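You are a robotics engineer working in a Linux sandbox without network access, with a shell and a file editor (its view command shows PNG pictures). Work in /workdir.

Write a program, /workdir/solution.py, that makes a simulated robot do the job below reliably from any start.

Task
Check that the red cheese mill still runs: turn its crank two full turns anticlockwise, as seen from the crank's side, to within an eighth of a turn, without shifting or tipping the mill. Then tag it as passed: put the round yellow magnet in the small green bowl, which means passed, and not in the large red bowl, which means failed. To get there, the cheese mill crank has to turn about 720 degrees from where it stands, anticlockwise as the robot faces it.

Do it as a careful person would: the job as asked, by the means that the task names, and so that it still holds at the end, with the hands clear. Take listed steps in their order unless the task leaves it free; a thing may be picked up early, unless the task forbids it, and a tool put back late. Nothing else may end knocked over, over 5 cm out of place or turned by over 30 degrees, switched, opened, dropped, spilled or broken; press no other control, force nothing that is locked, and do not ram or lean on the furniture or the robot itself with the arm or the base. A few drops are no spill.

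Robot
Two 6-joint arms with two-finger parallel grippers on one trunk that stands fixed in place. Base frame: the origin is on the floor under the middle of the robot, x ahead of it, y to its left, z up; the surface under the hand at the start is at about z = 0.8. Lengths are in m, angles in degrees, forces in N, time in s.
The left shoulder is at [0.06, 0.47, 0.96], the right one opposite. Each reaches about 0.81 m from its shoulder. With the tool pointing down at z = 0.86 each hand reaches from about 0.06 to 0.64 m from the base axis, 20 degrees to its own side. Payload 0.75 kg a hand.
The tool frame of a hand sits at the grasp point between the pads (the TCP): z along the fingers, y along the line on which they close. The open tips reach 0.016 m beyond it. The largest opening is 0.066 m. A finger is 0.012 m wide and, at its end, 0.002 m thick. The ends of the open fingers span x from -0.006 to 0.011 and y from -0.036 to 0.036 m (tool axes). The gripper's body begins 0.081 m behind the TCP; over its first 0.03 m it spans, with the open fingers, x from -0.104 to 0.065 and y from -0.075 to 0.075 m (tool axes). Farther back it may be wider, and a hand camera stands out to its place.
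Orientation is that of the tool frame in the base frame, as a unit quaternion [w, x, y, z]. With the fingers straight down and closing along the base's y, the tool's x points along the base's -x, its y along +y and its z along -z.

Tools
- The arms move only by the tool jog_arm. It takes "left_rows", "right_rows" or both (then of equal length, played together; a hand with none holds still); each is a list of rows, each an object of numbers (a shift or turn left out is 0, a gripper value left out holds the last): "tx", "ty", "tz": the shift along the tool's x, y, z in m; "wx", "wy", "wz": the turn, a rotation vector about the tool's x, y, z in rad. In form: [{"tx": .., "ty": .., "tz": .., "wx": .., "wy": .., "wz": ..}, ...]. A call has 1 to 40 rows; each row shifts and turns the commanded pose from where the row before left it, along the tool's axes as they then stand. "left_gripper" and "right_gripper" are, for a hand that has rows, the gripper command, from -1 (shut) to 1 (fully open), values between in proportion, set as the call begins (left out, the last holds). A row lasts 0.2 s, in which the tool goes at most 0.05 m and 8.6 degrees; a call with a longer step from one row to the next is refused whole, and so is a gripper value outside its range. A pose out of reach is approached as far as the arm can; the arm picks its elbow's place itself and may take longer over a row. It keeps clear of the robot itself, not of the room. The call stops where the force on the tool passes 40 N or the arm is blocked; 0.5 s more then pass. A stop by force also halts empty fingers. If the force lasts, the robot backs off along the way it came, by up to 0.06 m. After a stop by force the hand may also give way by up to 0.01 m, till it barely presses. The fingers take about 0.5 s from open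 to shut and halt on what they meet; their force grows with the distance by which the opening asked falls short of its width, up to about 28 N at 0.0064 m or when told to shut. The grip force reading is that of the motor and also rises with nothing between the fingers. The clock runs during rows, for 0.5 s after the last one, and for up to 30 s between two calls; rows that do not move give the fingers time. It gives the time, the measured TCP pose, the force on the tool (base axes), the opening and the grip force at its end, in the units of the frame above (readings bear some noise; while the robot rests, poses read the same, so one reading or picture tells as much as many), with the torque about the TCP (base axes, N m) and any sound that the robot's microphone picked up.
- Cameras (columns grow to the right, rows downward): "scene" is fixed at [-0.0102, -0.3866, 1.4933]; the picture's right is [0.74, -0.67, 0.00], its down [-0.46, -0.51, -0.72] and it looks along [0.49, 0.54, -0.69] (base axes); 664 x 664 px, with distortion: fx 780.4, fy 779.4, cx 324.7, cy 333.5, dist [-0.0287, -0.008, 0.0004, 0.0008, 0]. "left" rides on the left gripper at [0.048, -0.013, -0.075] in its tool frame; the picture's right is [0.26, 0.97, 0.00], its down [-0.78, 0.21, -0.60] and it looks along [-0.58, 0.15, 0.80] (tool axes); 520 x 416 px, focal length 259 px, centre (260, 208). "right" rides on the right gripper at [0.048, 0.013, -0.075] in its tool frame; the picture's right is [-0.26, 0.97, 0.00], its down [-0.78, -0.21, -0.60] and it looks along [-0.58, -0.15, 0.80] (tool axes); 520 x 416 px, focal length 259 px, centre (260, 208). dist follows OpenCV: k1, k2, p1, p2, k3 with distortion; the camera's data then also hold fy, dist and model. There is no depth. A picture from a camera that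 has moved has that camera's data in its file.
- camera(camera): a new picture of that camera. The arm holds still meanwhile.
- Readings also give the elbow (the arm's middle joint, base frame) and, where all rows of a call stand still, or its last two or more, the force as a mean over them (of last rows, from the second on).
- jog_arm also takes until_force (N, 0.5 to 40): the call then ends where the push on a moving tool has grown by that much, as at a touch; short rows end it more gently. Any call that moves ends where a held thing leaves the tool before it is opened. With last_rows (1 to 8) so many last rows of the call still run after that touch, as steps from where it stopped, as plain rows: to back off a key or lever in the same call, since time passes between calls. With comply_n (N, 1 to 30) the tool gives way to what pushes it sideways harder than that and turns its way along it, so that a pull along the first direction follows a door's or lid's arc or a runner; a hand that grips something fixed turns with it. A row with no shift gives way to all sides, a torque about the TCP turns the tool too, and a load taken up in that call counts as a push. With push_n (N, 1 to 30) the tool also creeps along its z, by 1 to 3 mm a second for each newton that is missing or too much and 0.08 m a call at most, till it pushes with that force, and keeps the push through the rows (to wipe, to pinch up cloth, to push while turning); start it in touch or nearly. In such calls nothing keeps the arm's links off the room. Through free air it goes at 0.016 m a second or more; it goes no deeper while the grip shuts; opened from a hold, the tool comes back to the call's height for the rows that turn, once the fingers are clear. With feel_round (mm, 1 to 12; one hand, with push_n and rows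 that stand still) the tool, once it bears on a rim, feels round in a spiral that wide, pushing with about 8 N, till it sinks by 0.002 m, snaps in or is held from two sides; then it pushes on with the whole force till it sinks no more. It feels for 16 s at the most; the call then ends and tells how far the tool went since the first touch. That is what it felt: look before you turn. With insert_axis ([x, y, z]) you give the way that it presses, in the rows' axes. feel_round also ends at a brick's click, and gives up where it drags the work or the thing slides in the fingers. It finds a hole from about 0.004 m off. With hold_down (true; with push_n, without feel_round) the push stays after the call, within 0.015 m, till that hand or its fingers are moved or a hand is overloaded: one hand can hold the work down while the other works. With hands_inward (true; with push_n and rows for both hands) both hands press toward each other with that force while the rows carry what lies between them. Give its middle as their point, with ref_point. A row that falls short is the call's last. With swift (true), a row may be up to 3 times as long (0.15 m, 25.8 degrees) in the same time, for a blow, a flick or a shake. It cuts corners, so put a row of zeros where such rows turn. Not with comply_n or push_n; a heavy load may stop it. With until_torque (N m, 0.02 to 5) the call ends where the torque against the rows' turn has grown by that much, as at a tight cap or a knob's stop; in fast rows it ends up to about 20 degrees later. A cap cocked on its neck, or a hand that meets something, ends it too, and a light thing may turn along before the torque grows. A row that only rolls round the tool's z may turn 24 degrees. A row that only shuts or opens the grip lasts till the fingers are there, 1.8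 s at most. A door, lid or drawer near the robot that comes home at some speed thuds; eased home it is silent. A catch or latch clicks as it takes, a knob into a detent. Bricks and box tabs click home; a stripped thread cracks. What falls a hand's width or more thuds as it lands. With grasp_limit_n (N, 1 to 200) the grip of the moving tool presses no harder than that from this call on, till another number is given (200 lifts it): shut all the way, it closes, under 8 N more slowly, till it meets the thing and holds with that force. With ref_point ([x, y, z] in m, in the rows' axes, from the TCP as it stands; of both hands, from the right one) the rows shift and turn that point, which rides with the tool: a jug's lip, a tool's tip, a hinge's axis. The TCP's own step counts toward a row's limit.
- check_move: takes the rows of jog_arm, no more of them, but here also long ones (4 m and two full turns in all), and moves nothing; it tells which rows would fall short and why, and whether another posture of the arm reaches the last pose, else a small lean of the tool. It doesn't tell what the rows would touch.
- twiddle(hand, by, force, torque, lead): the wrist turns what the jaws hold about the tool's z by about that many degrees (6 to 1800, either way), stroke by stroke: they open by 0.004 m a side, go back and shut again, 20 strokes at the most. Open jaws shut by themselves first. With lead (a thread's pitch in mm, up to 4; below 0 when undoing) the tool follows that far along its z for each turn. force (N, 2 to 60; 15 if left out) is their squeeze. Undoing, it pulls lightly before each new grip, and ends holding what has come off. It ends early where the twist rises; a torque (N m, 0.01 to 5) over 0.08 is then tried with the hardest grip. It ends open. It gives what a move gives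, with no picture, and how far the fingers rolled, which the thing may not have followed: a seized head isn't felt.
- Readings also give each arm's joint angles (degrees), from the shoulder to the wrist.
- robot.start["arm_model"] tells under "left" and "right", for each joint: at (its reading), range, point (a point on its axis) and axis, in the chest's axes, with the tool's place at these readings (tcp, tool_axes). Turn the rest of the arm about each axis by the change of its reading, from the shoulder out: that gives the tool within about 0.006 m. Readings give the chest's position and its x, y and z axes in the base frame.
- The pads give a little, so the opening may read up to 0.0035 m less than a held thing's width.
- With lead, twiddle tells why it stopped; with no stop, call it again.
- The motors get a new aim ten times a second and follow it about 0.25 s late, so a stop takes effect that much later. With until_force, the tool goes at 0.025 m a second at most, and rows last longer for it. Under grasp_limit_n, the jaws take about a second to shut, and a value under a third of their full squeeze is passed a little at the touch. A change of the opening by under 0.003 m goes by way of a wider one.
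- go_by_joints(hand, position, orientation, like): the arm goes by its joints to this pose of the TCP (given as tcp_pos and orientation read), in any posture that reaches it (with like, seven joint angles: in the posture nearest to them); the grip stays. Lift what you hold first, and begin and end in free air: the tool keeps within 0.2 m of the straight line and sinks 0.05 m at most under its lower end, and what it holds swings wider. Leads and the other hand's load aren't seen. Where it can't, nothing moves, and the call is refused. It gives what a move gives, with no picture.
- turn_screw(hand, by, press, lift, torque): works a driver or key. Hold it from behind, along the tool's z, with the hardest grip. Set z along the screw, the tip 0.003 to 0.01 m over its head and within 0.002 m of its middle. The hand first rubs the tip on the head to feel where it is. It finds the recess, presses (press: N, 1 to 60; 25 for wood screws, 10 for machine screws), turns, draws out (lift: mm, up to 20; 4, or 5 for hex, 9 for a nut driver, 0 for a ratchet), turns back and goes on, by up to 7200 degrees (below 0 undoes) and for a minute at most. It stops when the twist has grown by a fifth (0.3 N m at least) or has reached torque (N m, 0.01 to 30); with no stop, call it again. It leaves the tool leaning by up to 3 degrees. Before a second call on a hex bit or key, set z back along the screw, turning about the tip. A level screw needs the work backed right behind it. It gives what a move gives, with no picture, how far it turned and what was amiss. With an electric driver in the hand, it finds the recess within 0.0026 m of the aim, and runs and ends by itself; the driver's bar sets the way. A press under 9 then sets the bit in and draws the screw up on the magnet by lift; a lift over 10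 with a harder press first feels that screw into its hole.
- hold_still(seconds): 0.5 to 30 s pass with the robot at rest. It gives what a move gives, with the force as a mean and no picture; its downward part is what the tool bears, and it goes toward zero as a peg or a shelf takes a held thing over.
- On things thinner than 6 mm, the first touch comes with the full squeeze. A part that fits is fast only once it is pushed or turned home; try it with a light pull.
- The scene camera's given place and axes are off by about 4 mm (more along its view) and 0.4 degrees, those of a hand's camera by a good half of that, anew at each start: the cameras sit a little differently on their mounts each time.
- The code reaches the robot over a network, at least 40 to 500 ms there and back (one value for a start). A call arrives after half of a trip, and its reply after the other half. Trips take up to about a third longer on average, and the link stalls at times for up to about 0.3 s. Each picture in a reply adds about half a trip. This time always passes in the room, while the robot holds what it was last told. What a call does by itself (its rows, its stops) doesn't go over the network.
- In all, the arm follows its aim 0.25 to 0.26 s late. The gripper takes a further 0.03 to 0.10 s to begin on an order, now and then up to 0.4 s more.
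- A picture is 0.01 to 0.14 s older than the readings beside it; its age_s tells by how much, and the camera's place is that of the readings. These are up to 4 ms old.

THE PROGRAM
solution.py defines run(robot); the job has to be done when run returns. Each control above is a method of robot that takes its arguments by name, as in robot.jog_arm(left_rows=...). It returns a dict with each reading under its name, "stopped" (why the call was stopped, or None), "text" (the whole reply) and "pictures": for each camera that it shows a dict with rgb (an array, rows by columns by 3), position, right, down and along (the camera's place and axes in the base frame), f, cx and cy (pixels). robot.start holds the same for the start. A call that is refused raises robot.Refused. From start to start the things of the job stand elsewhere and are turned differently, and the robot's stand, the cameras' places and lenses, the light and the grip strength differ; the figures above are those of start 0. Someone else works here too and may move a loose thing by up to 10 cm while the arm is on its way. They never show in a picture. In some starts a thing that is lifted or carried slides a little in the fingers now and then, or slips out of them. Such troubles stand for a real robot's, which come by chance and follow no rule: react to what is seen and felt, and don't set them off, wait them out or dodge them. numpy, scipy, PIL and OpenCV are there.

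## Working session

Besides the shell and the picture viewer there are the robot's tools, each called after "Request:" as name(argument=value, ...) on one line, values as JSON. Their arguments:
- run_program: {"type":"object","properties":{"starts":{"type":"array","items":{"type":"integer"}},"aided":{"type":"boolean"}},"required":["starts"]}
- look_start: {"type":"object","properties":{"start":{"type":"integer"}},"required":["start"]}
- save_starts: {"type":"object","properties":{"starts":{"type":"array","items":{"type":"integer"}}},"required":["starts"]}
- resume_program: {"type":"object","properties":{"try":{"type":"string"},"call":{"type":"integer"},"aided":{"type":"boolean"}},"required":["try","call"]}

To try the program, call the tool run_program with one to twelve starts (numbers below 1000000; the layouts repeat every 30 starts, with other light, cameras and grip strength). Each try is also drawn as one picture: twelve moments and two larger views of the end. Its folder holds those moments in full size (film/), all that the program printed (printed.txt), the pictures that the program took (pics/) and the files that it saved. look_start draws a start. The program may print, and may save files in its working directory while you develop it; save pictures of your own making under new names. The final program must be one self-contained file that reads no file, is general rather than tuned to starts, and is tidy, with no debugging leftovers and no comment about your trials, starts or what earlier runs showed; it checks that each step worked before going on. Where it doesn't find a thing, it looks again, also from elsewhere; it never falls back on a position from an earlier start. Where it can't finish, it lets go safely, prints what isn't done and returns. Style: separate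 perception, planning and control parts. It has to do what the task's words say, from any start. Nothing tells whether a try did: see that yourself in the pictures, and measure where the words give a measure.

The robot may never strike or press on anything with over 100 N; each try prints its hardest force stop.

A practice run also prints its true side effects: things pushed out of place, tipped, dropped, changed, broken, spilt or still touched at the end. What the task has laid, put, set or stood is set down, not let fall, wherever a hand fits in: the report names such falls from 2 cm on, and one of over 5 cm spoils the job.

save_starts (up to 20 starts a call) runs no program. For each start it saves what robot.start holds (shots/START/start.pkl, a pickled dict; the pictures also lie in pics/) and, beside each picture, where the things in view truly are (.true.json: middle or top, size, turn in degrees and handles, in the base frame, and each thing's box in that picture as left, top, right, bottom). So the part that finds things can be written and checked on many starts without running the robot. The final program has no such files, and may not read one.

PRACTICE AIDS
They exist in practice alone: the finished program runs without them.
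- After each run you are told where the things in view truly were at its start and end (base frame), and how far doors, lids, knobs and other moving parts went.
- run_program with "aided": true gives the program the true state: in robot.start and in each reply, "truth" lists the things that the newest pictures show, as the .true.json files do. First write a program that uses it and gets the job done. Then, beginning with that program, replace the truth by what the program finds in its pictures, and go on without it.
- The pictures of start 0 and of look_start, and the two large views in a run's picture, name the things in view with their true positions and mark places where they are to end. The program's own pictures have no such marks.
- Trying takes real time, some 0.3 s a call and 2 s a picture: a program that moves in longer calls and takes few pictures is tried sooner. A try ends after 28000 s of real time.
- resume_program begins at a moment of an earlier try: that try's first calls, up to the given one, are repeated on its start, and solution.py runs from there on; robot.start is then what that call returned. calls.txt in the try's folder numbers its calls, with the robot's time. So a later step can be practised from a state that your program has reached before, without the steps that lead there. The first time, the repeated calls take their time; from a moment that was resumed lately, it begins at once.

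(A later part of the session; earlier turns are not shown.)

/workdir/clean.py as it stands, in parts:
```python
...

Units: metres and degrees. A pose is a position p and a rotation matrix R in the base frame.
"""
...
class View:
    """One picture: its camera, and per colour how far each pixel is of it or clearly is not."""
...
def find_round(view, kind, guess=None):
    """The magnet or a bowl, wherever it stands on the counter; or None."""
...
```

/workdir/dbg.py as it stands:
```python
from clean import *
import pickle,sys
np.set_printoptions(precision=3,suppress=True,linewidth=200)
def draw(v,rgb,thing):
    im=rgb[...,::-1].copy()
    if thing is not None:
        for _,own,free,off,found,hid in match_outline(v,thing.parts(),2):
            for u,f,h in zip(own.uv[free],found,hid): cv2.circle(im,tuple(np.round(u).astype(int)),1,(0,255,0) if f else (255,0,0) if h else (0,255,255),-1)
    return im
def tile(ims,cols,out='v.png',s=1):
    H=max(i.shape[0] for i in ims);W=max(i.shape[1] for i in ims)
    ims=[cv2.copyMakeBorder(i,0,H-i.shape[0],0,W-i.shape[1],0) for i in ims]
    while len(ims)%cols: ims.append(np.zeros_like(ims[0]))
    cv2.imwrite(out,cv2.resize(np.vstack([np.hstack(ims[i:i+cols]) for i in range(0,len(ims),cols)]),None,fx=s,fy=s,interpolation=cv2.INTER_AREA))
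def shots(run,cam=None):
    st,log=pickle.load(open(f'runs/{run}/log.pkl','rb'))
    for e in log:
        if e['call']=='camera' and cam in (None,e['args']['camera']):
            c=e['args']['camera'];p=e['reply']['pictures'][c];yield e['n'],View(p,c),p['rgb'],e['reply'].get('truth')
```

Request:
run_program(starts=[143,146,148,149,132,131,123,134,137,141,127,147])

```text
start 143: the program ran to its end; ended at 211 s after 123 calls; force stops 0; side effects: none; picture: runs/026_start143/film.png
truly, at the start (base frame, m): cheese mill crank middle [0.482, 0.15, 0.9], turned to -0.0 degrees (shut 0.0, open 360.0); fridge magnet middle [0.416, -0.147, 0.804], turned -115.0 degrees; ramekin middle [0.484, -0.027, 0.821], turned -167.0 degrees; rotary cheese mill middle [0.56, 0.144, 0.923], turned 180.0 degrees; mixing bowl middle [0.54, -0.211, 0.836], turned 90.0 degrees
truly, at the end (base frame, m): cheese mill crank middle [0.482, 0.15, 0.9], turned to 721.8 degrees (shut 0.0, open 360.0); fridge magnet middle [0.49, -0.026, 0.808], turned 96.0 degrees; ramekin middle [0.484, -0.027, 0.821], turned -167.0 degrees; rotary cheese mill middle [0.56, 0.144, 0.923], turned 179.0 degrees
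truly, parts that move: cheese mill crank turns from 0 (shut) to 360 (open) degrees: -0 at the start, -0 to 721.8 on the way, 721.8 at the end; dog walking cupboard door turns from 0 (shut) to 88 (open) degrees: 0 at the start, 0 to 0 on the way, 0 at the end
Done: the crank has turned 721 degrees and the magnet lies in the green bowl.

start 146: the program ran to its end; ended at 250 s after 116 calls; force stops 0; side effects: none; picture: runs/026_start146/film.png
truly, at the start (base frame, m): cheese mill crank middle [0.432, 0.15, 0.9], turned to -0.0 degrees (shut 0.0, open 360.0); fridge magnet middle [0.43, -0.064, 0.804], turned -179.0 degrees; ramekin middle [0.537, -0.091, 0.821], turned -54.0 degrees; rotary cheese mill middle [0.51, 0.144, 0.923], turned -180.0 degrees; mixing bowl middle [0.554, -0.28, 0.836], turned 90.0 degrees
truly, at the end (base frame, m): cheese mill crank middle [0.432, 0.151, 0.9], turned to 718.9 degrees (shut 0.0, open 360.0); fridge magnet middle [0.58, -0.155, 0.808], turned 56.0 degrees; ramekin middle [0.583, -0.15, 0.821], turned -58.0 degrees; rotary cheese mill middle [0.51, 0.144, 0.923], turned 180.0 degrees; mixing bowl middle [0.554, -0.28, 0.836], turned 90.0 degrees
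truly, parts that move: cheese mill crank turns from 0 (shut) to 360 (open) degrees: -0 at the start, -0 to 718.9 on the way, 718.9 at the end
Done: the crank has turned 718 degrees and the magnet lies in the green bowl.

start 148: the program ran to its end; ended at 224 s after 127 calls; force stops 0; side effects: none; picture: runs/026_start148/film.png
truly, at the start (base frame, m): cheese mill crank middle [0.482, 0.15, 0.9], turned to -0.0 degrees (shut 0.0, open 360.0); fridge magnet middle [0.405, -0.056, 0.804], turned -150.0 degrees; ramekin middle [0.538, -0.082, 0.821], turned 9.0 degrees; rotary cheese mill middle [0.56, 0.144, 0.923], turned 180.0 degrees; mixing bowl middle [0.588, -0.28, 0.836], turned 90.0 degrees
truly, at the end (base frame, m): cheese mill crank middle [0.482, 0.153, 0.9], turned to 716.9 degrees (shut 0.0, open 360.0); fridge magnet middle [0.544, -0.074, 0.808], turned -127.0 degrees; ramekin middle [0.539, -0.079, 0.821], turned 8.0 degrees; rotary cheese mill middle [0.56, 0.143, 0.923], turned 180.0 degrees
truly, parts that move: cheese mill crank turns from 0 (shut) to 360 (open) degrees: -0 at the start, -0 to 716.9 on the way, 716.9 at the end; dog walking cupboard door turns from 0 (shut) to 88 (open) degrees: 0 at the start, 0 to 0 on the way, 0 at the end
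Done: the crank has turned 723 degrees and the magnet lies in the green bowl.

start 149: the program ran to its end; ended at 267 s after 124 calls; force stops 0; side effects: none; picture: runs/026_start149/film.png
truly, at the start (base frame, m): cheese mill crank middle [0.532, 0.15, 0.9], turned to -0.0 degrees (shut 0.0, open 360.0); fridge magnet middle [0.419, -0.214, 0.804], turned -160.0 degrees; ramekin middle [0.595, -0.099, 0.821], turned -100.0 degrees; rotary cheese mill middle [0.61, 0.144, 0.923], turned 180.0 degrees
truly, at the end (base frame, m): cheese mill crank middle [0.531, 0.153, 0.9], turned to 720.9 degrees (shut 0.0, open 360.0); fridge magnet middle [0.6, -0.099, 0.808], turned 13.0 degrees; ramekin middle [0.595, -0.103, 0.821], turned -107.0 degrees
truly, parts that move: cheese mill crank turns from 0 (shut) to 360 (open) degrees: -0 at the start, -0 to 720.9 on the way, 720.9 at the end
Done: the crank has turned 721 degrees and the magnet lies in the green bowl.

start 132: the program ran to its end; ended at 242 s after 121 calls; force stops 0; side effects: none; picture: runs/026_start132/film.png
truly, at the start (base frame, m): cheese mill crank middle [0.432, 0.2, 0.9], turned to -0.0 degrees (shut 0.0, open 360.0); fridge magnet middle [0.398, 0.128, 0.804], turned -147.0 degrees; ramekin middle [0.35, -0.017, 0.821], turned 70.0 degrees; mixing bowl middle [0.49, -0.175, 0.836], turned 90.0 degrees; rotary cheese mill middle [0.51, 0.194, 0.923], turned 180.0 degrees
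truly, at the end (base frame, m): fridge magnet middle [0.352, -0.023, 0.808], turned -47.0 degrees; ramekin middle [0.349, -0.017, 0.821], turned 72.0 degrees; rotary cheese mill middle [0.51, 0.193, 0.923], turned 179.0 degrees; mixing bowl middle [0.49, -0.175, 0.836], turned 90.0 degrees
truly, parts that move: cheese mill crank turns from 0 (shut) to 360 (open) degrees: -0 at the start, -0 to 718.2 on the way, 718.2 at the end; dog walking cupboard door turns from 0 (shut) to 88 (open) degrees: 0 at the start, 0 to 0 on the way, 0 at the end
Done: the crank has turned 717 degrees and the magnet lies in the green bowl.

start 131: the program ran to its end; ended at 253 s after 132 calls; force stops 0; side effects: none; picture: runs/026_start131/film.png
truly, at the start (base frame, m): cheese mill crank middle [0.432, 0.2, 0.9], turned to -0.0 degrees (shut 0.0, open 360.0); fridge magnet middle [0.29, -0.085, 0.804], turned -146.0 degrees; ramekin middle [0.528, 0.035, 0.821], turned -25.0 degrees; rotary cheese mill middle [0.51, 0.194, 0.923], turned -180.0 degrees; mixing bowl middle [0.49, -0.169, 0.836], turned 90.0 degrees
truly, at the end (base frame, m): cheese mill crank middle [0.432, 0.194, 0.9], turned to 727.6 degrees (shut 0.0, open 360.0); fridge magnet middle [0.534, 0.036, 0.808], turned 36.0 degrees; ramekin middle [0.528, 0.035, 0.821], turned -25.0 degrees; rotary cheese mill middle [0.51, 0.194, 0.923], turned 180.0 degrees; mixing bowl middle [0.49, -0.169, 0.836], turned 90.0 degrees
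truly, parts that move: cheese mill crank turns from 0 (shut) to 360 (open) degrees: -0 at the start, -0 to 727.6 on the way, 727.6 at the end
Done: the crank has turned 718 degrees and the magnet lies in the green bowl.

start 123: the program ran to its end; ended at 212 s after 121 calls; force stops 0; side effects: none; picture: runs/026_start123/film.png
truly, at the start (base frame, m): cheese mill crank middle [0.432, 0.15, 0.9], turned to -0.0 degrees (shut 0.0, open 360.0); fridge magnet middle [0.436, -0.083, 0.804], turned -51.0 degrees; ramekin middle [0.607, -0.106, 0.821], turned -18.0 degrees; rotary cheese mill middle [0.51, 0.144, 0.923], turned 180.0 degrees; mixing bowl middle [0.56, -0.28, 0.836], turned 90.0 degrees
truly, at the end (base frame, m): cheese mill crank middle [0.432, 0.151, 0.9], turned to 719.1 degrees (shut 0.0, open 360.0); fridge magnet middle [0.61, -0.099, 0.808], turned 143.0 degrees; ramekin middle [0.605, -0.102, 0.821], turned -14.0 degrees; rotary cheese mill middle [0.51, 0.143, 0.923], turned 180.0 degrees
truly, parts that move: cheese mill crank turns from 0 (shut) to 360 (open) degrees: -0 at the start, -0 to 719.1 on the way, 719.1 at the end
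Done: the crank has turned 720 degrees and the magnet lies in the green bowl.

start 134: the program ran to its end; ended at 247 s after 125 calls; force stops 0; side effects: none; picture: runs/026_start134/film.png
truly, at the start (base frame, m): cheese mill crank middle [0.532, 0.15, 0.9], turned to -0.0 degrees (shut 0.0, open 360.0); fridge magnet middle [0.487, -0.14, 0.804], turned 39.0 degrees; ramekin middle [0.681, -0.155, 0.821], turned 108.0 degrees; rotary cheese mill middle [0.61, 0.144, 0.923], turned 180.0 degrees; mixing bowl middle [0.59, -0.327, 0.836], turned 90.0 degrees
truly, at the end (base frame, m): cheese mill crank middle [0.532, 0.144, 0.9], turned to 727.3 degrees (shut 0.0, open 360.0); fridge magnet middle [0.683, -0.149, 0.808], turned 147.0 degrees; ramekin middle [0.681, -0.155, 0.821], turned 108.0 degrees
truly, parts that move: cheese mill crank turns from 0 (shut) to 360 (open) degrees: -0 at the start, -0 to 727.3 on the way, 727.3 at the end
Done: the crank has turned 725 degrees and the magnet lies in the green bowl.

start 137: the program ran to its end; ended at 243 s after 123 calls; force stops 0; side effects: none; picture: runs/026_start137/film.png
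truly, at the start (base frame, m): cheese mill crank middle [0.432, 0.2, 0.9], turned to -0.0 degrees (shut 0.0, open 360.0); fridge magnet middle [0.434, 0.01, 0.804], turned 30.0 degrees; ramekin middle [0.591, 0.026, 0.821], turned -136.0 degrees; rotary cheese mill middle [0.51, 0.194, 0.923], turned 180.0 degrees; mixing bowl middle [0.564, -0.23, 0.836], turned 90.0 degrees
truly, at the end (base frame, m): cheese mill crank middle [0.432, 0.2, 0.9], turned to 720.6 degrees (shut 0.0, open 360.0); fridge magnet middle [0.587, 0.028, 0.808], turned 45.0 degrees; ramekin middle [0.591, 0.026, 0.821], turned -135.0 degrees; rotary cheese mill middle [0.51, 0.193, 0.923], turned 180.0 degrees
truly, parts that move: cheese mill crank turns from 0 (shut) to 360 (open) degrees: -0 at the start, -0 to 720.6 on the way, 720.6 at the end
Done: the crank has turned 719 degrees and the magnet lies in the green bowl.

start 141: the program ran to its end; ended at 210 s after 118 calls; force stops 0; side effects: none; picture: runs/026_start141/film.png
truly, at the start (base frame, m): cheese mill crank middle [0.482, 0.15, 0.9], turned to -0.0 degrees (shut 0.0, open 360.0); fridge magnet middle [0.396, -0.112, 0.804], turned 142.0 degrees; ramekin middle [0.62, -0.066, 0.821], turned -89.0 degrees; rotary cheese mill middle [0.56, 0.144, 0.923], turned 180.0 degrees; mixing bowl middle [0.54, -0.235, 0.836], turned 90.0 degrees
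truly, at the end (base frame, m): cheese mill crank middle [0.48, 0.153, 0.9], turned to 724.0 degrees (shut 0.0, open 360.0); fridge magnet middle [0.622, -0.071, 0.808], turned -114.0 degrees; ramekin middle [0.621, -0.069, 0.821], turned -96.0 degrees; rotary cheese mill middle [0.558, 0.144, 0.923], turned 176.0 degrees
truly, parts that move: cheese mill crank turns from 0 (shut) to 360 (open) degrees: -0 at the start, -0 to 724 on the way, 724 at the end
Done: the crank has turned 722 degrees and the magnet lies in the green bowl.

start 127: the program ran to its end; ended at 242 s after 122 calls; force stops 0; side effects: none; picture: runs/026_start127/film.png
truly, at the start (base frame, m): cheese mill crank middle [0.532, 0.1, 0.9], turned to -0.0 degrees (shut 0.0, open 360.0); fridge magnet middle [0.407, -0.303, 0.804], turned -76.0 degrees; ramekin middle [0.665, -0.254, 0.821], turned -134.0 degrees; rotary cheese mill middle [0.61, 0.094, 0.923], turned 180.0 degrees; mixing bowl middle [0.59, -0.509, 0.836], turned 90.0 degrees
truly, at the end (base frame, m): cheese mill crank middle [0.532, 0.104, 0.9], turned to 715.8 degrees (shut 0.0, open 360.0); fridge magnet middle [0.671, -0.253, 0.808], turned 104.0 degrees; ramekin middle [0.665, -0.253, 0.821], turned -132.0 degrees
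truly, parts that move: cheese mill crank turns from 0 (shut) to 360 (open) degrees: -0 at the start, -0 to 715.8 on the way, 715.8 at the end
Done: the crank has turned 725 degrees and the magnet lies in the green bowl.

start 147: the program ran to its end; ended at 233 s after 121 calls; force stops 0; side effects: none; picture: runs/026_start147/film.png
truly, at the start (base frame, m): cheese mill crank middle [0.482, 0.15, 0.9], turned to -0.0 degrees (shut 0.0, open 360.0); fridge magnet middle [0.376, -0.058, 0.804], turned 113.0 degrees; ramekin middle [0.566, -0.077, 0.821], turned 32.0 degrees; rotary cheese mill middle [0.56, 0.144, 0.923], turned 180.0 degrees; mixing bowl middle [0.54, -0.334, 0.836], turned 90.0 degrees
truly, at the end (base frame, m): cheese mill crank middle [0.482, 0.144, 0.9], turned to 727.5 degrees (shut 0.0, open 360.0); fridge magnet middle [0.568, -0.076, 0.808], turned -68.0 degrees; ramekin middle [0.566, -0.077, 0.821], turned 31.0 degrees; rotary cheese mill middle [0.56, 0.143, 0.923], turned 180.0 degrees; mixing bowl middle [0.54, -0.334, 0.836], turned 90.0 degrees
truly, parts that move: cheese mill crank turns from 0 (shut) to 360 (open) degrees: -0 at the start, -0 to 727.5 on the way, 727.5 at the end; dog walking cupboard door turns from 0 (shut) to 88 (open) degrees: 0 at the start, 0 to 0 on the way, 0 at the end
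Done: the crank has turned 720 degrees and the magnet lies in the green bowl.
```

View /workdir/runs/026_start146/film.png

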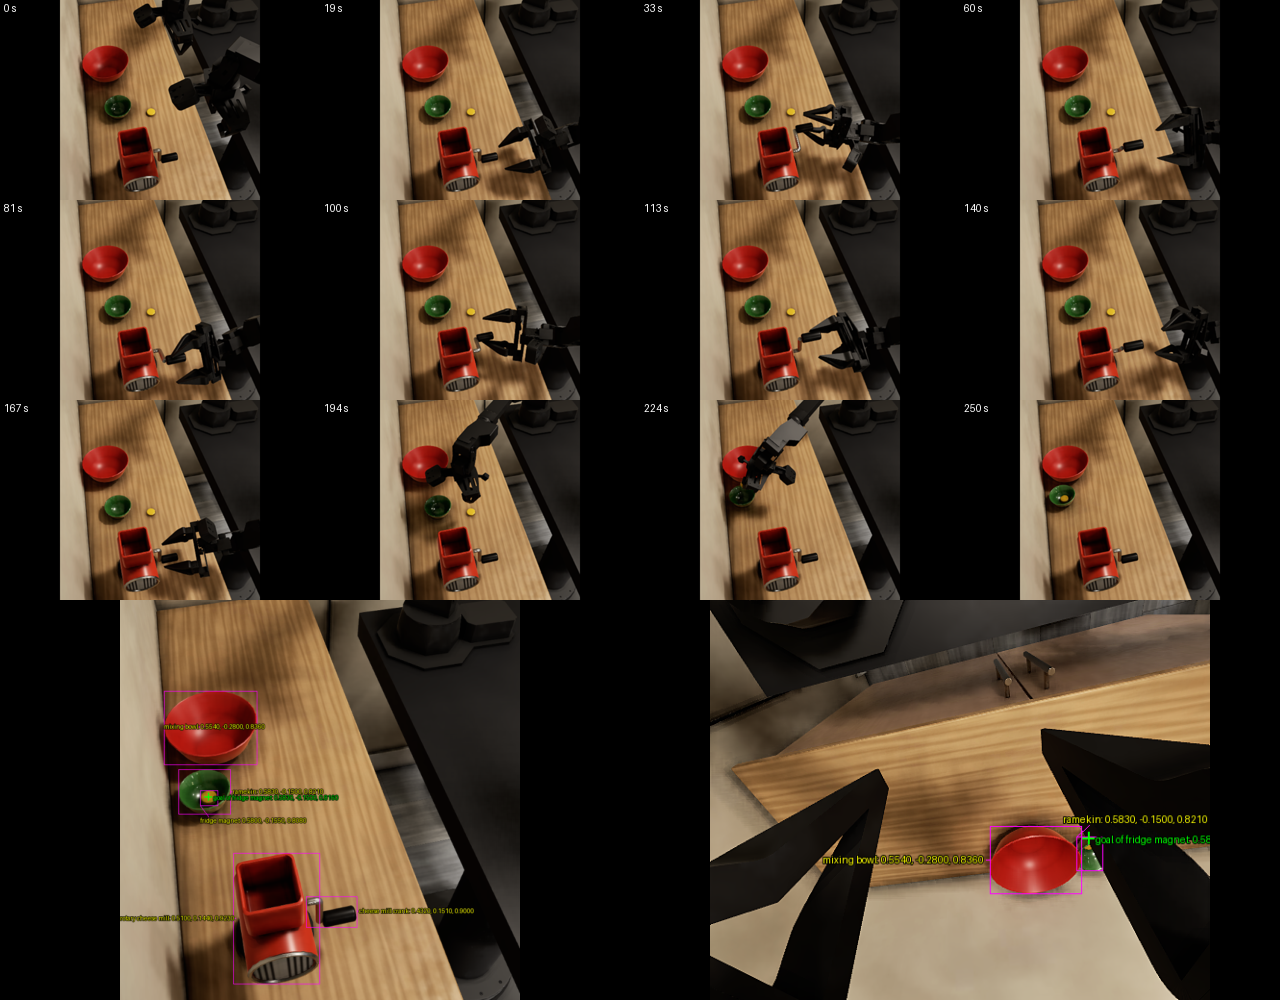

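```bash
cd /workdir && ls runs/026_start146/pics | tail -30 && ls runs/026_start141/pics | wc -l && ls runs/026_start141/film; cat runs/026_start146/calls.txt | tail -32 | tr '\n' ';'
```

```text
098_left.json
098_left.png
100_left.json
100_left.png
102_left.json
102_left.png
106_left.json
106_left.png
108_left.json
108_left.png
112_scene.json
112_scene.png
116_right.json
116_right.png
118_right.json
118_right.png
120_right.json
120_right.png
127_right.json
127_right.png
130_right.json
130_right.png
132_right.json
132_right.png
134_right.json
134_right.png
136_right.json
136_right.png
141_right.json
141_right.png
104
00_0s.png
01_12s.png
02_32s.png
03_53s.png
04_68s.png
05_88s.png
06_99s.png
07_126s.png
08_143s.png
09_155s.png
10_189s.png
11_210s.png
85 173.3 s jog_arm;86 173.7 s camera;87 176.3 s jog_arm;88 180.8 s go_by_joints;89 181.2 s camera;90 188.0 s jog_arm;91 194.2 s jog_arm;92 194.5 s camera;93 197.9 s jog_arm;94 198.2 s camera;95 200.4 s jog_arm;96 200.7 s camera;97 204.2 s jog_arm;98 207.2 s jog_arm;99 208.8 s jog_arm;100 210.5 s jog_arm;101 215.6 s jog_arm;102 215.9 s camera;103 224.2 s jog_arm;104 224.6 s camera;105 227.2 s jog_arm;106 227.6 s camera;107 229.9 s jog_arm;108 230.2 s camera;109 232.1 s jog_arm;110 232.4 s camera;111 235.0 s jog_arm;112 236.6 s jog_arm;113 239.9 s jog_arm;114 240.3 s camera;115 247.9 s jog_arm;116 250.0 s jog_arm;
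```

```bash
cd /workdir && cat > t24.py <<'E'
from dbg import *
import json
run=sys.argv[1];ims=[]
for n in sys.argv[2:]:
    im=cv2.imread(f'runs/{run}/pics/{n}.png');d=json.load(open(f'runs/{run}/pics/{n}.json'));d['rgb']=im[...,::-1]
    v=View(d,n.split('_')[1]);g=find_round(v,GreenBowl)
    print(n,'camera',np.round(d['position'],3),'green',g and g.p)
    cv2.putText(im,n,(5,20),0,0.7,(255,255,255),2);ims.append(im)
tile(ims,3,s=0.8)
E
python3 t24.py 026_start146 116_right 118_right 120_right 127_right 130_right 141_right
```

```text
116_right camera [ 0.387 -0.051  0.978] green [ 0.541 -0.086  0.797]
118_right camera [ 0.386 -0.043  0.922] green None
120_right camera [ 0.385 -0.044  0.897] green None
127_right camera [ 0.465 -0.154  0.963] green [ 0.586 -0.144  0.801]
130_right camera [ 0.553 -0.145  0.997] green [ 0.582 -0.14   0.797]
141_right camera [ 0.548 -0.142  0.992] green [ 0.582 -0.14   0.797]
```

View /workdir/v.png

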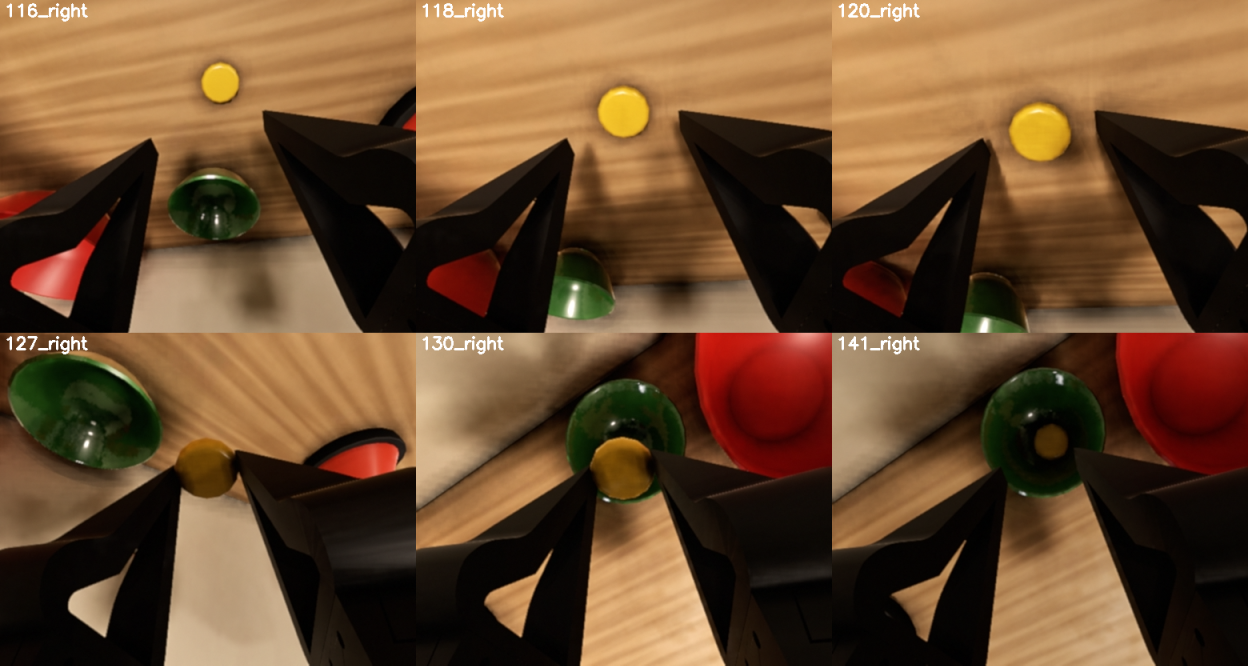

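Request:
run_program(starts=[210,211,212,214,215,216,218,219,220,223,225,226])

```text
start 210: the program ran to its end; ended at 272 s after 117 calls; force stops 0; side effects: none; picture: runs/027_start210/film.png
truly, at the start (base frame, m): cheese mill crank middle [0.432, 0.15, 0.9], turned to -0.0 degrees (shut 0.0, open 360.0); fridge magnet middle [0.404, -0.176, 0.804], turned 76.0 degrees; ramekin middle [0.494, -0.135, 0.821], turned 176.0 degrees; rotary cheese mill middle [0.51, 0.144, 0.923], turned -180.0 degrees; mixing bowl middle [0.49, -0.374, 0.836], turned 90.0 degrees
truly, at the end (base frame, m): cheese mill crank middle [0.432, 0.148, 0.9], turned to 723.1 degrees (shut 0.0, open 360.0); fridge magnet middle [0.501, -0.138, 0.808], turned -154.0 degrees; ramekin middle [0.496, -0.134, 0.821], turned 177.0 degrees; rotary cheese mill middle [0.51, 0.144, 0.923], turned 180.0 degrees; mixing bowl middle [0.49, -0.374, 0.836], turned 90.0 degrees
truly, parts that move: cheese mill crank turns from 0 (shut) to 360 (open) degrees: -0 at the start, -0 to 723.1 on the way, 723.1 at the end
Done: the crank has turned 722 degrees and the magnet lies in the green bowl.

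start 211: the program ran to its end; ended at 224 s after 122 calls; force stops 0; side effects: none; picture: runs/027_start211/film.png
truly, at the start (base frame, m): cheese mill crank middle [0.482, 0.15, 0.9], turned to -0.0 degrees (shut 0.0, open 360.0); fridge magnet middle [0.403, -0.227, 0.804], turned -14.0 degrees; ramekin middle [0.52, -0.109, 0.821], turned 98.0 degrees; rotary cheese mill middle [0.56, 0.144, 0.923], turned 180.0 degrees; mixing bowl middle [0.54, -0.37, 0.836], turned 90.0 degrees
truly, at the end (base frame, m): cheese mill crank middle [0.482, 0.152, 0.9], turned to 718.6 degrees (shut 0.0, open 360.0); fridge magnet middle [0.524, -0.103, 0.808], turned 49.0 degrees; ramekin middle [0.522, -0.107, 0.821], turned 97.0 degrees; rotary cheese mill middle [0.56, 0.144, 0.923], turned 180.0 degrees; mixing bowl middle [0.54, -0.37, 0.836], turned 90.0 degrees
truly, parts that move: cheese mill crank turns from 0 (shut) to 360 (open) degrees: -0 at the start, -0 to 718.6 on the way, 718.6 at the end
Done: the crank has turned 720 degrees and the magnet lies in the green bowl.

start 212: the program ran to its end; ended at 243 s after 122 calls; force stops 0; side effects: none; picture: runs/027_start212/film.png
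truly, at the start (base frame, m): cheese mill crank middle [0.432, 0.15, 0.9], turned to -0.0 degrees (shut 0.0, open 360.0); fridge magnet middle [0.344, -0.059, 0.804], turned 55.0 degrees; ramekin middle [0.505, -0.034, 0.821], turned 42.0 degrees; rotary cheese mill middle [0.51, 0.144, 0.923], turned 180.0 degrees; mixing bowl middle [0.563, -0.28, 0.836], turned 90.0 degrees
truly, at the end (base frame, m): cheese mill crank middle [0.432, 0.15, 0.9], turned to 720.0 degrees (shut 0.0, open 360.0); fridge magnet middle [0.512, -0.031, 0.808], turned 88.0 degrees; ramekin middle [0.506, -0.035, 0.821], turned 40.0 degrees; rotary cheese mill middle [0.51, 0.144, 0.923], turned 180.0 degrees
truly, parts that move: cheese mill crank turns from 0 (shut) to 360 (open) degrees: -0 at the start, -0 to 720 on the way, 720 at the end; dog walking cupboard door turns from 0 (shut) to 88 (open) degrees: 0 at the start, 0 to 0 on the way, 0 at the end
Done: the crank has turned 718 degrees and the magnet lies in the green bowl.

start 214: the program ran to its end; ended at 218 s after 124 calls; force stops 0; side effects: none; picture: runs/027_start214/film.png
truly, at the start (base frame, m): cheese mill crank middle [0.482, 0.15, 0.9], turned to -0.0 degrees (shut 0.0, open 360.0); fridge magnet middle [0.515, -0.231, 0.804], turned -8.0 degrees; ramekin middle [0.579, -0.139, 0.821], turned 2.0 degrees; rotary cheese mill middle [0.56, 0.144, 0.923], turned 180.0 degrees; mixing bowl middle [0.54, -0.435, 0.836], turned 90.0 degrees
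truly, at the end (base frame, m): cheese mill crank middle [0.482, 0.149, 0.9], turned to 721.9 degrees (shut 0.0, open 360.0); fridge magnet middle [0.585, -0.141, 0.808], turned 144.0 degrees; ramekin middle [0.579, -0.139, 0.821], turned 2.0 degrees; rotary cheese mill middle [0.56, 0.143, 0.923], turned 180.0 degrees; mixing bowl middle [0.54, -0.435, 0.836], turned 90.0 degrees
truly, parts that move: cheese mill crank turns from 0 (shut) to 360 (open) degrees: -0 at the start, -0 to 721.9 on the way, 721.9 at the end
Done: the crank has turned 722 degrees and the magnet lies in the green bowl.

start 215: the program ran to its end; ended at 455 s after 238 calls; force stops 0; side effects: none; picture: runs/027_start215/film.png
truly, at the start (base frame, m): cheese mill crank middle [0.532, 0.15, 0.9], turned to -0.0 degrees (shut 0.0, open 360.0); fridge magnet middle [0.438, -0.01, 0.804], turned 157.0 degrees; ramekin middle [0.585, -0.004, 0.821], turned 78.0 degrees; rotary cheese mill middle [0.61, 0.144, 0.923], turned 180.0 degrees; mixing bowl middle [0.59, -0.328, 0.836], turned 90.0 degrees
truly, at the end (base frame, m): cheese mill crank middle [0.532, 0.15, 0.9], turned to 720.5 degrees (shut 0.0, open 360.0); fridge magnet middle [0.597, -0.003, 0.808], turned 137.0 degrees; ramekin middle [0.595, -0.001, 0.821], turned 71.0 degrees
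truly, parts that move: cheese mill crank turns from 0 (shut) to 360 (open) degrees: -0 at the start, -0 to 720.5 on the way, 720.5 at the end
Done: the crank has turned 720 degrees and the magnet lies in the green bowl.

start 216: the program ran to its end; ended at 224 s after 130 calls; force stops 0; side effects: none; picture: runs/027_start216/film.png
truly, at the start (base frame, m): cheese mill crank middle [0.482, 0.15, 0.9], turned to -0.0 degrees (shut 0.0, open 360.0); fridge magnet middle [0.381, -0.183, 0.804], turned -12.0 degrees; ramekin middle [0.536, -0.079, 0.821], turned 98.0 degrees; rotary cheese mill middle [0.56, 0.144, 0.923], turned 180.0 degrees; mixing bowl middle [0.54, -0.324, 0.836], turned 90.0 degrees
truly, at the end (base frame, m): cheese mill crank middle [0.482, 0.147, 0.9], turned to 724.0 degrees (shut 0.0, open 360.0); fridge magnet middle [0.541, -0.072, 0.808], turned 50.0 degrees; ramekin middle [0.539, -0.077, 0.821], turned 96.0 degrees; rotary cheese mill middle [0.56, 0.143, 0.923], turned 180.0 degrees; mixing bowl middle [0.54, -0.324, 0.836], turned 90.0 degrees
truly, parts that move: cheese mill crank turns from 0 (shut) to 360 (open) degrees: -0 at the start, -0 to 724 on the way, 724 at the end
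Done: the crank has turned 722 degrees and the magnet lies in the green bowl.

start 218: the program ran to its end; ended at 626 s after 275 calls; force stops 0; side effects: fridge magnet on the floor; fridge magnet was dropped, not set down; picture: runs/027_start218/film.png
truly, at the start (base frame, m): cheese mill crank middle [0.482, 0.1, 0.9], turned to -0.0 degrees (shut 0.0, open 360.0); fridge magnet middle [0.419, -0.276, 0.804], turned -32.0 degrees; ramekin middle [0.62, -0.217, 0.821], turned -50.0 degrees; rotary cheese mill middle [0.56, 0.094, 0.923], turned -180.0 degrees; mixing bowl middle [0.54, -0.402, 0.836], turned 90.0 degrees
truly, at the end (base frame, m): cheese mill crank middle [0.481, 0.097, 0.9], turned to 725.3 degrees (shut 0.0, open 360.0); ramekin middle [0.62, -0.217, 0.821], turned -50.0 degrees
truly, parts that move: cheese mill crank turns from 0 (shut) to 360 (open) degrees: -0 at the start, -0 to 725.3 on the way, 725.3 at the end
Not done: the crank is turned, but the magnet is not in the green bowl (the magnet was not found).

start 219: the program ran to its end; ended at 235 s after 129 calls; force stops 0; side effects: none; picture: runs/027_start219/film.png
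truly, at the start (base frame, m): cheese mill crank middle [0.432, 0.15, 0.9], turned to -0.0 degrees (shut 0.0, open 360.0); fridge magnet middle [0.352, -0.261, 0.804], turned 92.0 degrees; ramekin middle [0.443, -0.217, 0.821], turned 79.0 degrees; rotary cheese mill middle [0.51, 0.144, 0.923], turned -180.0 degrees; mixing bowl middle [0.49, -0.455, 0.836], turned 90.0 degrees
truly, at the end (base frame, m): cheese mill crank middle [0.432, 0.147, 0.9], turned to 724.4 degrees (shut 0.0, open 360.0); fridge magnet middle [0.484, -0.167, 0.808], turned -137.0 degrees; ramekin middle [0.481, -0.164, 0.821], turned 79.0 degrees; rotary cheese mill middle [0.51, 0.144, 0.923], turned 180.0 degrees; mixing bowl middle [0.49, -0.455, 0.836], turned 90.0 degrees
truly, parts that move: cheese mill crank turns from 0 (shut) to 360 (open) degrees: -0 at the start, -0 to 724.4 on the way, 724.4 at the end
Done: the crank has turned 723 degrees and the magnet lies in the green bowl.

start 220: the program ran to its end; ended at 319 s after 146 calls; force stops 0; side effects: none; picture: runs/027_start220/film.png
truly, at the start (base frame, m): cheese mill crank middle [0.482, 0.15, 0.9], turned to -0.0 degrees (shut 0.0, open 360.0); fridge magnet middle [0.384, -0.279, 0.804], turned 19.0 degrees; ramekin middle [0.569, -0.166, 0.821], turned -41.0 degrees; rotary cheese mill middle [0.56, 0.144, 0.923], turned 180.0 degrees; mixing bowl middle [0.54, -0.435, 0.836], turned 90.0 degrees
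truly, at the end (base frame, m): cheese mill crank middle [0.482, 0.148, 0.9], turned to 722.7 degrees (shut 0.0, open 360.0); fridge magnet middle [0.573, -0.167, 0.808], turned -26.0 degrees; ramekin middle [0.569, -0.166, 0.821], turned -41.0 degrees; rotary cheese mill middle [0.56, 0.143, 0.923], turned 180.0 degrees
truly, parts that move: cheese mill crank turns from 0 (shut) to 360 (open) degrees: -0 at the start, -0 to 722.7 on the way, 722.7 at the end
Done: the crank has turned 724 degrees and the magnet lies in the green bowl.

start 223: the program ran to its end; ended at 250 s after 123 calls; force stops 0; side effects: none; picture: runs/027_start223/film.png
truly, at the start (base frame, m): cheese mill crank middle [0.432, 0.15, 0.9], turned to -0.0 degrees (shut 0.0, open 360.0); fridge magnet middle [0.346, -0.173, 0.804], turned 129.0 degrees; ramekin middle [0.508, -0.074, 0.821], turned -37.0 degrees; rotary cheese mill middle [0.51, 0.144, 0.923], turned 180.0 degrees; mixing bowl middle [0.56, -0.28, 0.836], turned 90.0 degrees
truly, at the end (base frame, m): cheese mill crank middle [0.432, 0.149, 0.9], turned to 721.1 degrees (shut 0.0, open 360.0); fridge magnet middle [0.521, -0.067, 0.808], turned 178.0 degrees; ramekin middle [0.516, -0.07, 0.821], turned -29.0 degrees; rotary cheese mill middle [0.51, 0.144, 0.923], turned 180.0 degrees
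truly, parts that move: cheese mill crank turns from 0 (shut) to 360 (open) degrees: -0 at the start, -0 to 721.1 on the way, 721.1 at the end
Done: the crank has turned 721 degrees and the magnet lies in the green bowl.

start 225: the program ran to its end; ended at 233 s after 125 calls; force stops 0; side effects: none; picture: runs/027_start225/film.png
truly, at the start (base frame, m): cheese mill crank middle [0.432, 0.15, 0.9], turned to -0.0 degrees (shut 0.0, open 360.0); fridge magnet middle [0.349, -0.152, 0.804], turned 173.0 degrees; ramekin middle [0.454, -0.021, 0.821], turned -174.0 degrees; rotary cheese mill middle [0.51, 0.144, 0.923], turned -180.0 degrees; mixing bowl middle [0.455, -0.28, 0.836], turned 90.0 degrees
truly, at the end (base frame, m): cheese mill crank middle [0.432, 0.148, 0.9], turned to 723.5 degrees (shut 0.0, open 360.0); fridge magnet middle [0.473, -0.011, 0.814], turned -144.0 degrees; ramekin middle [0.459, -0.018, 0.821], turned 173.0 degrees; mixing bowl middle [0.455, -0.28, 0.836], turned 90.0 degrees; rotary cheese mill middle [0.51, 0.144, 0.923], turned 180.0 degrees
truly, parts that move: cheese mill crank turns from 0 (shut) to 360 (open) degrees: -0 at the start, -0 to 723.5 on the way, 723.5 at the end; dog walking cupboard door turns from 0 (shut) to 88 (open) degrees: 0 at the start, 0 to 0 on the way, 0 at the end
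Done: the crank has turned 724 degrees and the magnet lies in the green bowl.

start 226: the program ran to its end; ended at 238 s after 120 calls; force stops 0; side effects: none; picture: runs/027_start226/film.png
truly, at the start (base frame, m): cheese mill crank middle [0.482, 0.15, 0.9], turned to -0.0 degrees (shut 0.0, open 360.0); fridge magnet middle [0.5, -0.234, 0.804], turned 115.0 degrees; ramekin middle [0.489, -0.112, 0.821], turned -109.0 degrees; rotary cheese mill middle [0.56, 0.144, 0.923], turned 180.0 degrees; mixing bowl middle [0.54, -0.454, 0.836], turned 90.0 degrees
truly, at the end (base frame, m): cheese mill crank middle [0.482, 0.145, 0.9], turned to 727.0 degrees (shut 0.0, open 360.0); fridge magnet middle [0.49, -0.103, 0.808], turned 143.0 degrees; ramekin middle [0.488, -0.109, 0.821], turned -109.0 degrees; rotary cheese mill middle [0.56, 0.143, 0.923], turned 180.0 degrees
truly, parts that move: cheese mill crank turns from 0 (shut) to 360 (open) degrees: -0 at the start, -0 to 727 on the way, 727 at the end
Done: the crank has turned 725 degrees and the magnet lies in the green bowl.
```

View /workdir/runs/027_start218/film.png

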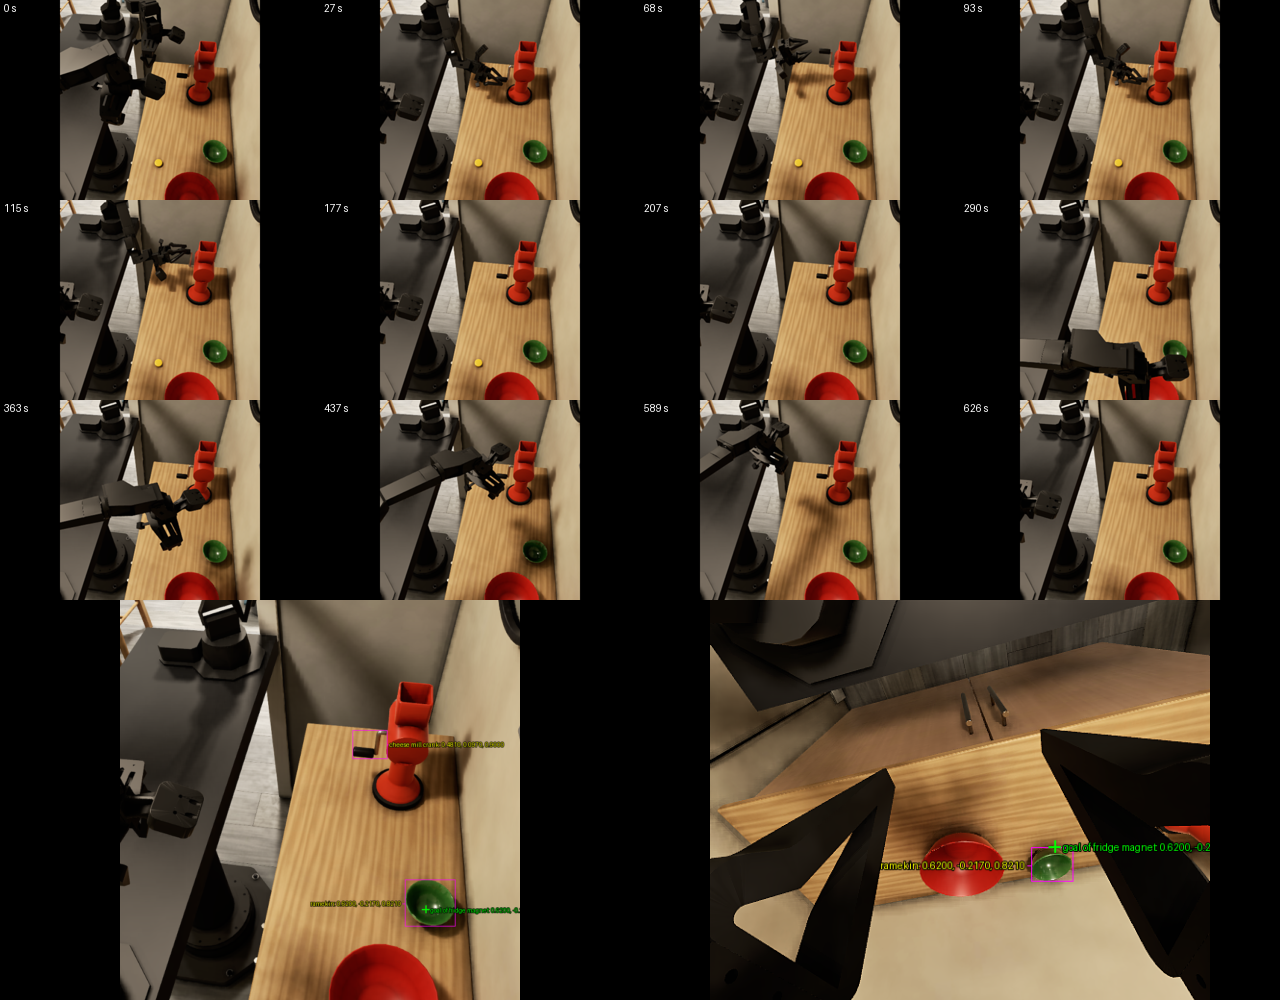

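```bash
cd /workdir && for s in 218 215 220; do echo == $s; ls runs/027_start$s/pics/*.png | xargs -n1 basename | grep -v left | tr '\n' ' ' | sed 's/.png//g'; echo; sed -n '85,135p' runs/027_start$s/calls.txt | sed 's/jog_arm/j/; s/camera/C/; s/ s / /' | tr '\n' ';'; echo; done; ls runs/027_start218
```

```text
== 218
000_right 000_scene 123_scene 127_right 129_right 131_right 133_right 140_scene 142_right 144_right 147_right 149_right 151_right 154_right 156_right 158_right 161_right 163_right 165_right 168_right 171_scene 173_right 175_right 177_right 180_right 182_right 184_right 187_right 189_right 191_right 193_right 196_right 198_right 201_scene 203_right 205_right 207_right 210_right 212_right 214_right 216_right 218_right 221_right 223_right 225_right 227_right 231_scene 233_right 235_right 237_right 239_right 242_right 244_right 246_right 248_right 250_right 253_right 255_right 257_right 260_scene 262_right 264_right 266_right 268_right 270_right 273_right 275_right 277_right 279_right 281_right 284_right 286_right 289_scene 291_right 293_right 295_right 297_right 299_right 301_right 304_right 306_right 308_right 310_right 312_right 314_right 
85 152.9 C;86 155.4 j;87 155.5 C;88 158.2 j;89 158.4 C;90 160.9 j;91 161.1 C;92 162.9 j;93 166.0 j;94 166.1 C;95 169.4 j;96 169.6 C;97 172.1 j;98 176.4 go_by_joints;99 176.6 C;100 181.0 j;101 186.2 j;102 186.4 C;103 190.0 j;104 190.2 C;105 192.1 j;106 192.3 C;107 193.7 j;108 193.9 C;109 197.1 j;110 198.7 j;111 200.2 j;112 205.1 j;113 206.8 j;114 206.9 C;115 212.9 j;116 213.1 C;117 216.8 j;118 217.0 C;119 220.8 j;120 220.9 C;121 224.5 j;122 224.6 C;123 228.7 j;124 228.9 C;125 233.4 j;126 233.5 C;127 237.8 j;128 238.0 C;129 243.1 j;130 243.2 C;131 247.8 j;132 248.0 C;133 253.5 j;134 253.7 C;135 260.1 j;
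== 215
000_right 000_scene 118_scene 120_right 123_right 125_right 129_right 131_right 133_right 135_right 138_right 140_right 142_right 143_scene 145_right 148_right 150_right 152_right 155_right 157_right 166_scene 169_right 171_right 174_right 176_right 178_right 180_right 181_scene 183_right 185_right 187_right 189_right 197_scene 200_right 202_right 204_right 207_right 214_scene 217_right 219_right 221_right 223_right 226_right 228_right 236_scene 239_right 241_right 243_right 245_right 247_right 254_right 256_right 258_right 260_right 262_right 264_right 269_right 272_scene 
85 152.5 C;86 154.9 j;87 155.1 C;88 156.8 j;89 159.9 j;90 160.1 C;91 163.8 j;92 164.0 C;93 166.7 j;94 171.0 go_by_joints;95 171.2 C;96 177.1 j;97 177.3 C;98 180.8 j;99 181.0 C;100 185.6 j;101 185.7 C;102 190.1 j;103 194.8 j;104 195.0 C;105 198.6 j;106 198.7 C;107 202.5 j;108 202.7 C;109 204.7 j;110 204.8 C;111 207.8 j;112 207.9 C;113 209.4 j;114 209.6 C;115 211.9 j;116 212.2 C;117 212.7 C;118 217.4 j;119 217.6 C;120 225.4 j;121 225.6 C;122 234.1 j;123 234.3 C;124 236.5 j;125 236.7 C;126 240.2 j;127 240.4 C;128 242.7 j;129 242.9 C;130 245.9 j;131 248.6 j;132 251.2 j;133 253.1 j;134 254.6 j;135 261.3 j;
== 220
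000_right 000_scene 132_scene 135_right 138_right 140_right 150_scene 154_right 156_right 158_right 165_right 167_right 170_right 174_right 
85 171.2 j;86 171.5 C;87 174.5 j;88 174.8 C;89 178.3 j;90 178.7 C;91 181.0 j;92 181.3 C;93 184.3 j;94 184.7 C;95 187.5 j;96 187.8 C;97 190.5 j;98 190.8 C;99 193.6 j;100 193.9 C;101 195.9 j;102 199.1 j;103 199.4 C;104 202.8 j;105 203.1 C;106 205.7 j;107 210.2 go_by_joints;108 210.5 C;109 214.8 j;110 220.0 j;111 220.3 C;112 223.5 j;113 223.8 C;114 226.1 j;115 226.4 C;116 229.8 j;117 232.6 j;118 234.2 j;119 235.8 j;120 244.4 j;121 251.0 j;122 253.7 j;123 254.0 C;124 259.4 j;125 268.2 j;126 268.5 C;127 271.7 j;128 272.1 C;129 274.6 j;130 274.9 C;131 278.3 j;132 281.2 j;133 282.8 j;134 284.4 j;135 294.1 j;
calls.txt
film
film.png
pics
printed.txt
solution.py
```

```bash
cd /workdir && python3 t24.py 027_start218 127_right 129_right 131_right 133_right 140_scene 142_right; cat runs/027_start218/pics/133_right.json | head -c 900
```

```text
127_right camera [ 0.377 -0.26   0.978] green [ 0.628 -0.22   0.796]
129_right camera [ 0.381 -0.269  0.919] green [ 0.631 -0.215  0.795]
131_right camera [ 0.379 -0.267  0.892] green None
133_right camera [ 0.378 -0.264  0.891] green None
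140_scene camera [ 0.461 -0.578  1.592] green [ 0.622 -0.215  0.799]
142_right camera [ 0.456 -0.271  1.068] green [ 0.629 -0.221  0.795]
{"position": [0.3785, -0.2639, 0.8913], "right": [0.2593, 0.9657, -0.0063], "down": [0.7741, -0.2039, 0.5994], "along": [0.5776, -0.1603, -0.8005], "f": 258.9, "cx": 260.0, "cy": 208.0, "age_s": 0.055}
```

View /workdir/v.png

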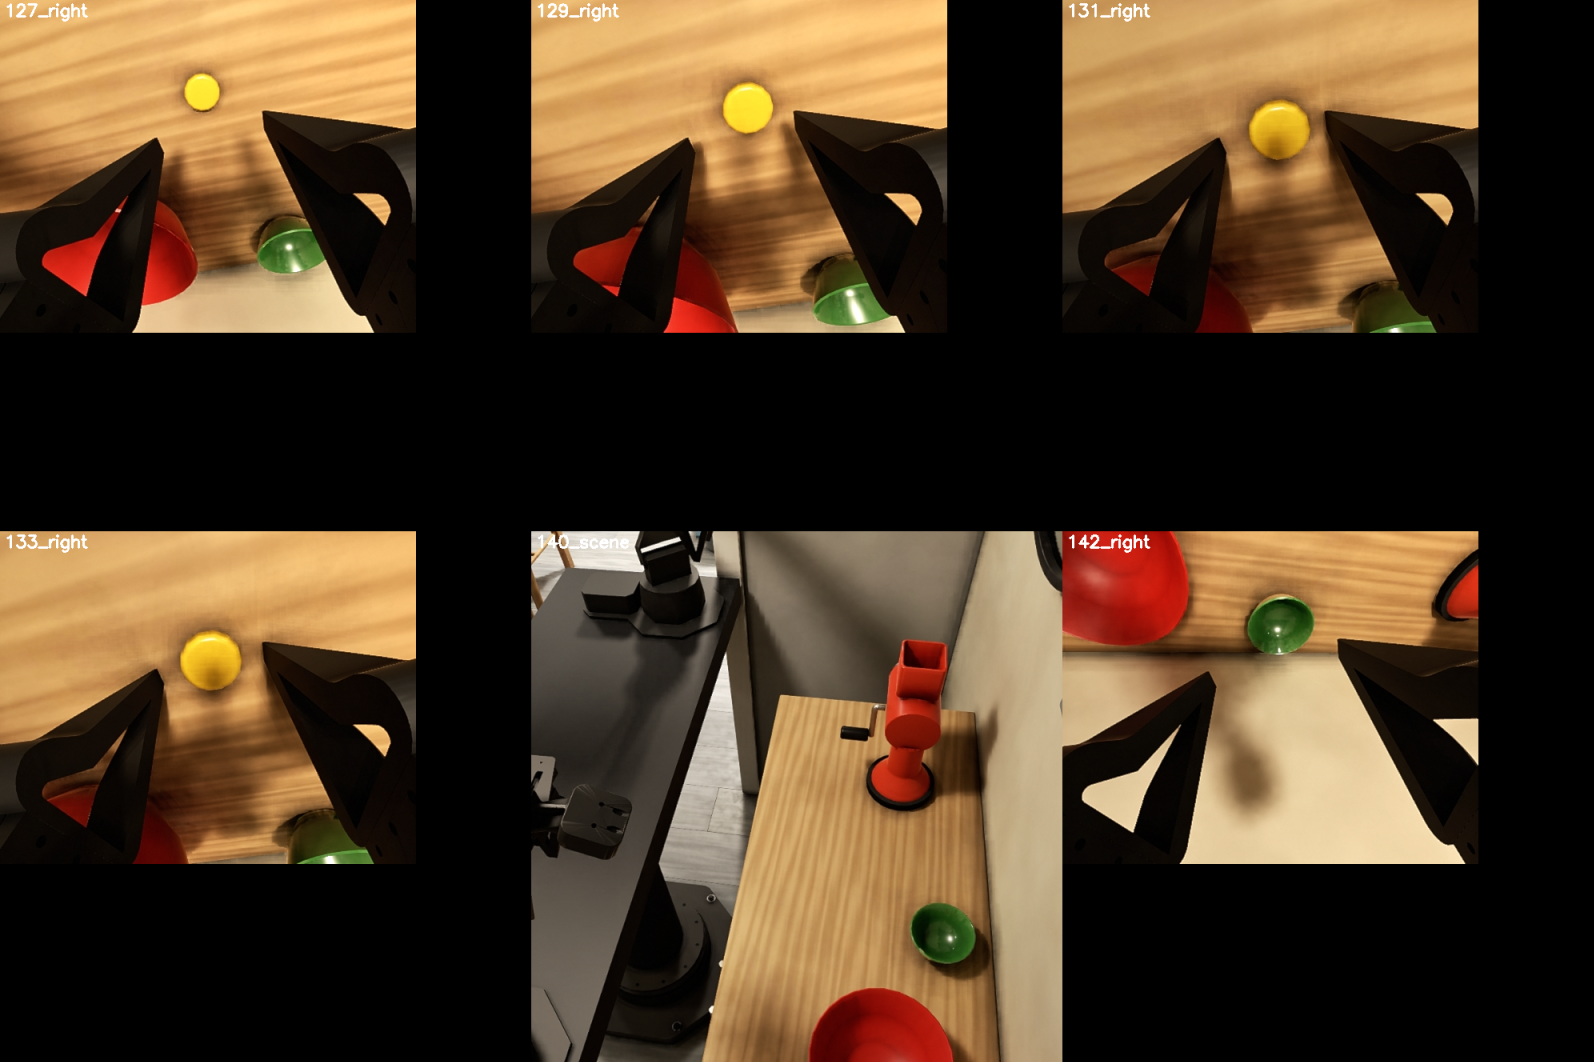

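```bash
cd /workdir && cp solution.py final_v1.py && cat > solution.py <<'E'
def run(robot):
    s = robot.start
    print({k: s[k] for k in s if k.startswith('right_g') or k in ('right_tcp_pos', 'stopped', 'clock', 'right_wrist_force')})
    print(s['text'][-300:])
    print('arm_model' in s)
    robot.camera(camera='right')
E
```

```text
(no output)
```

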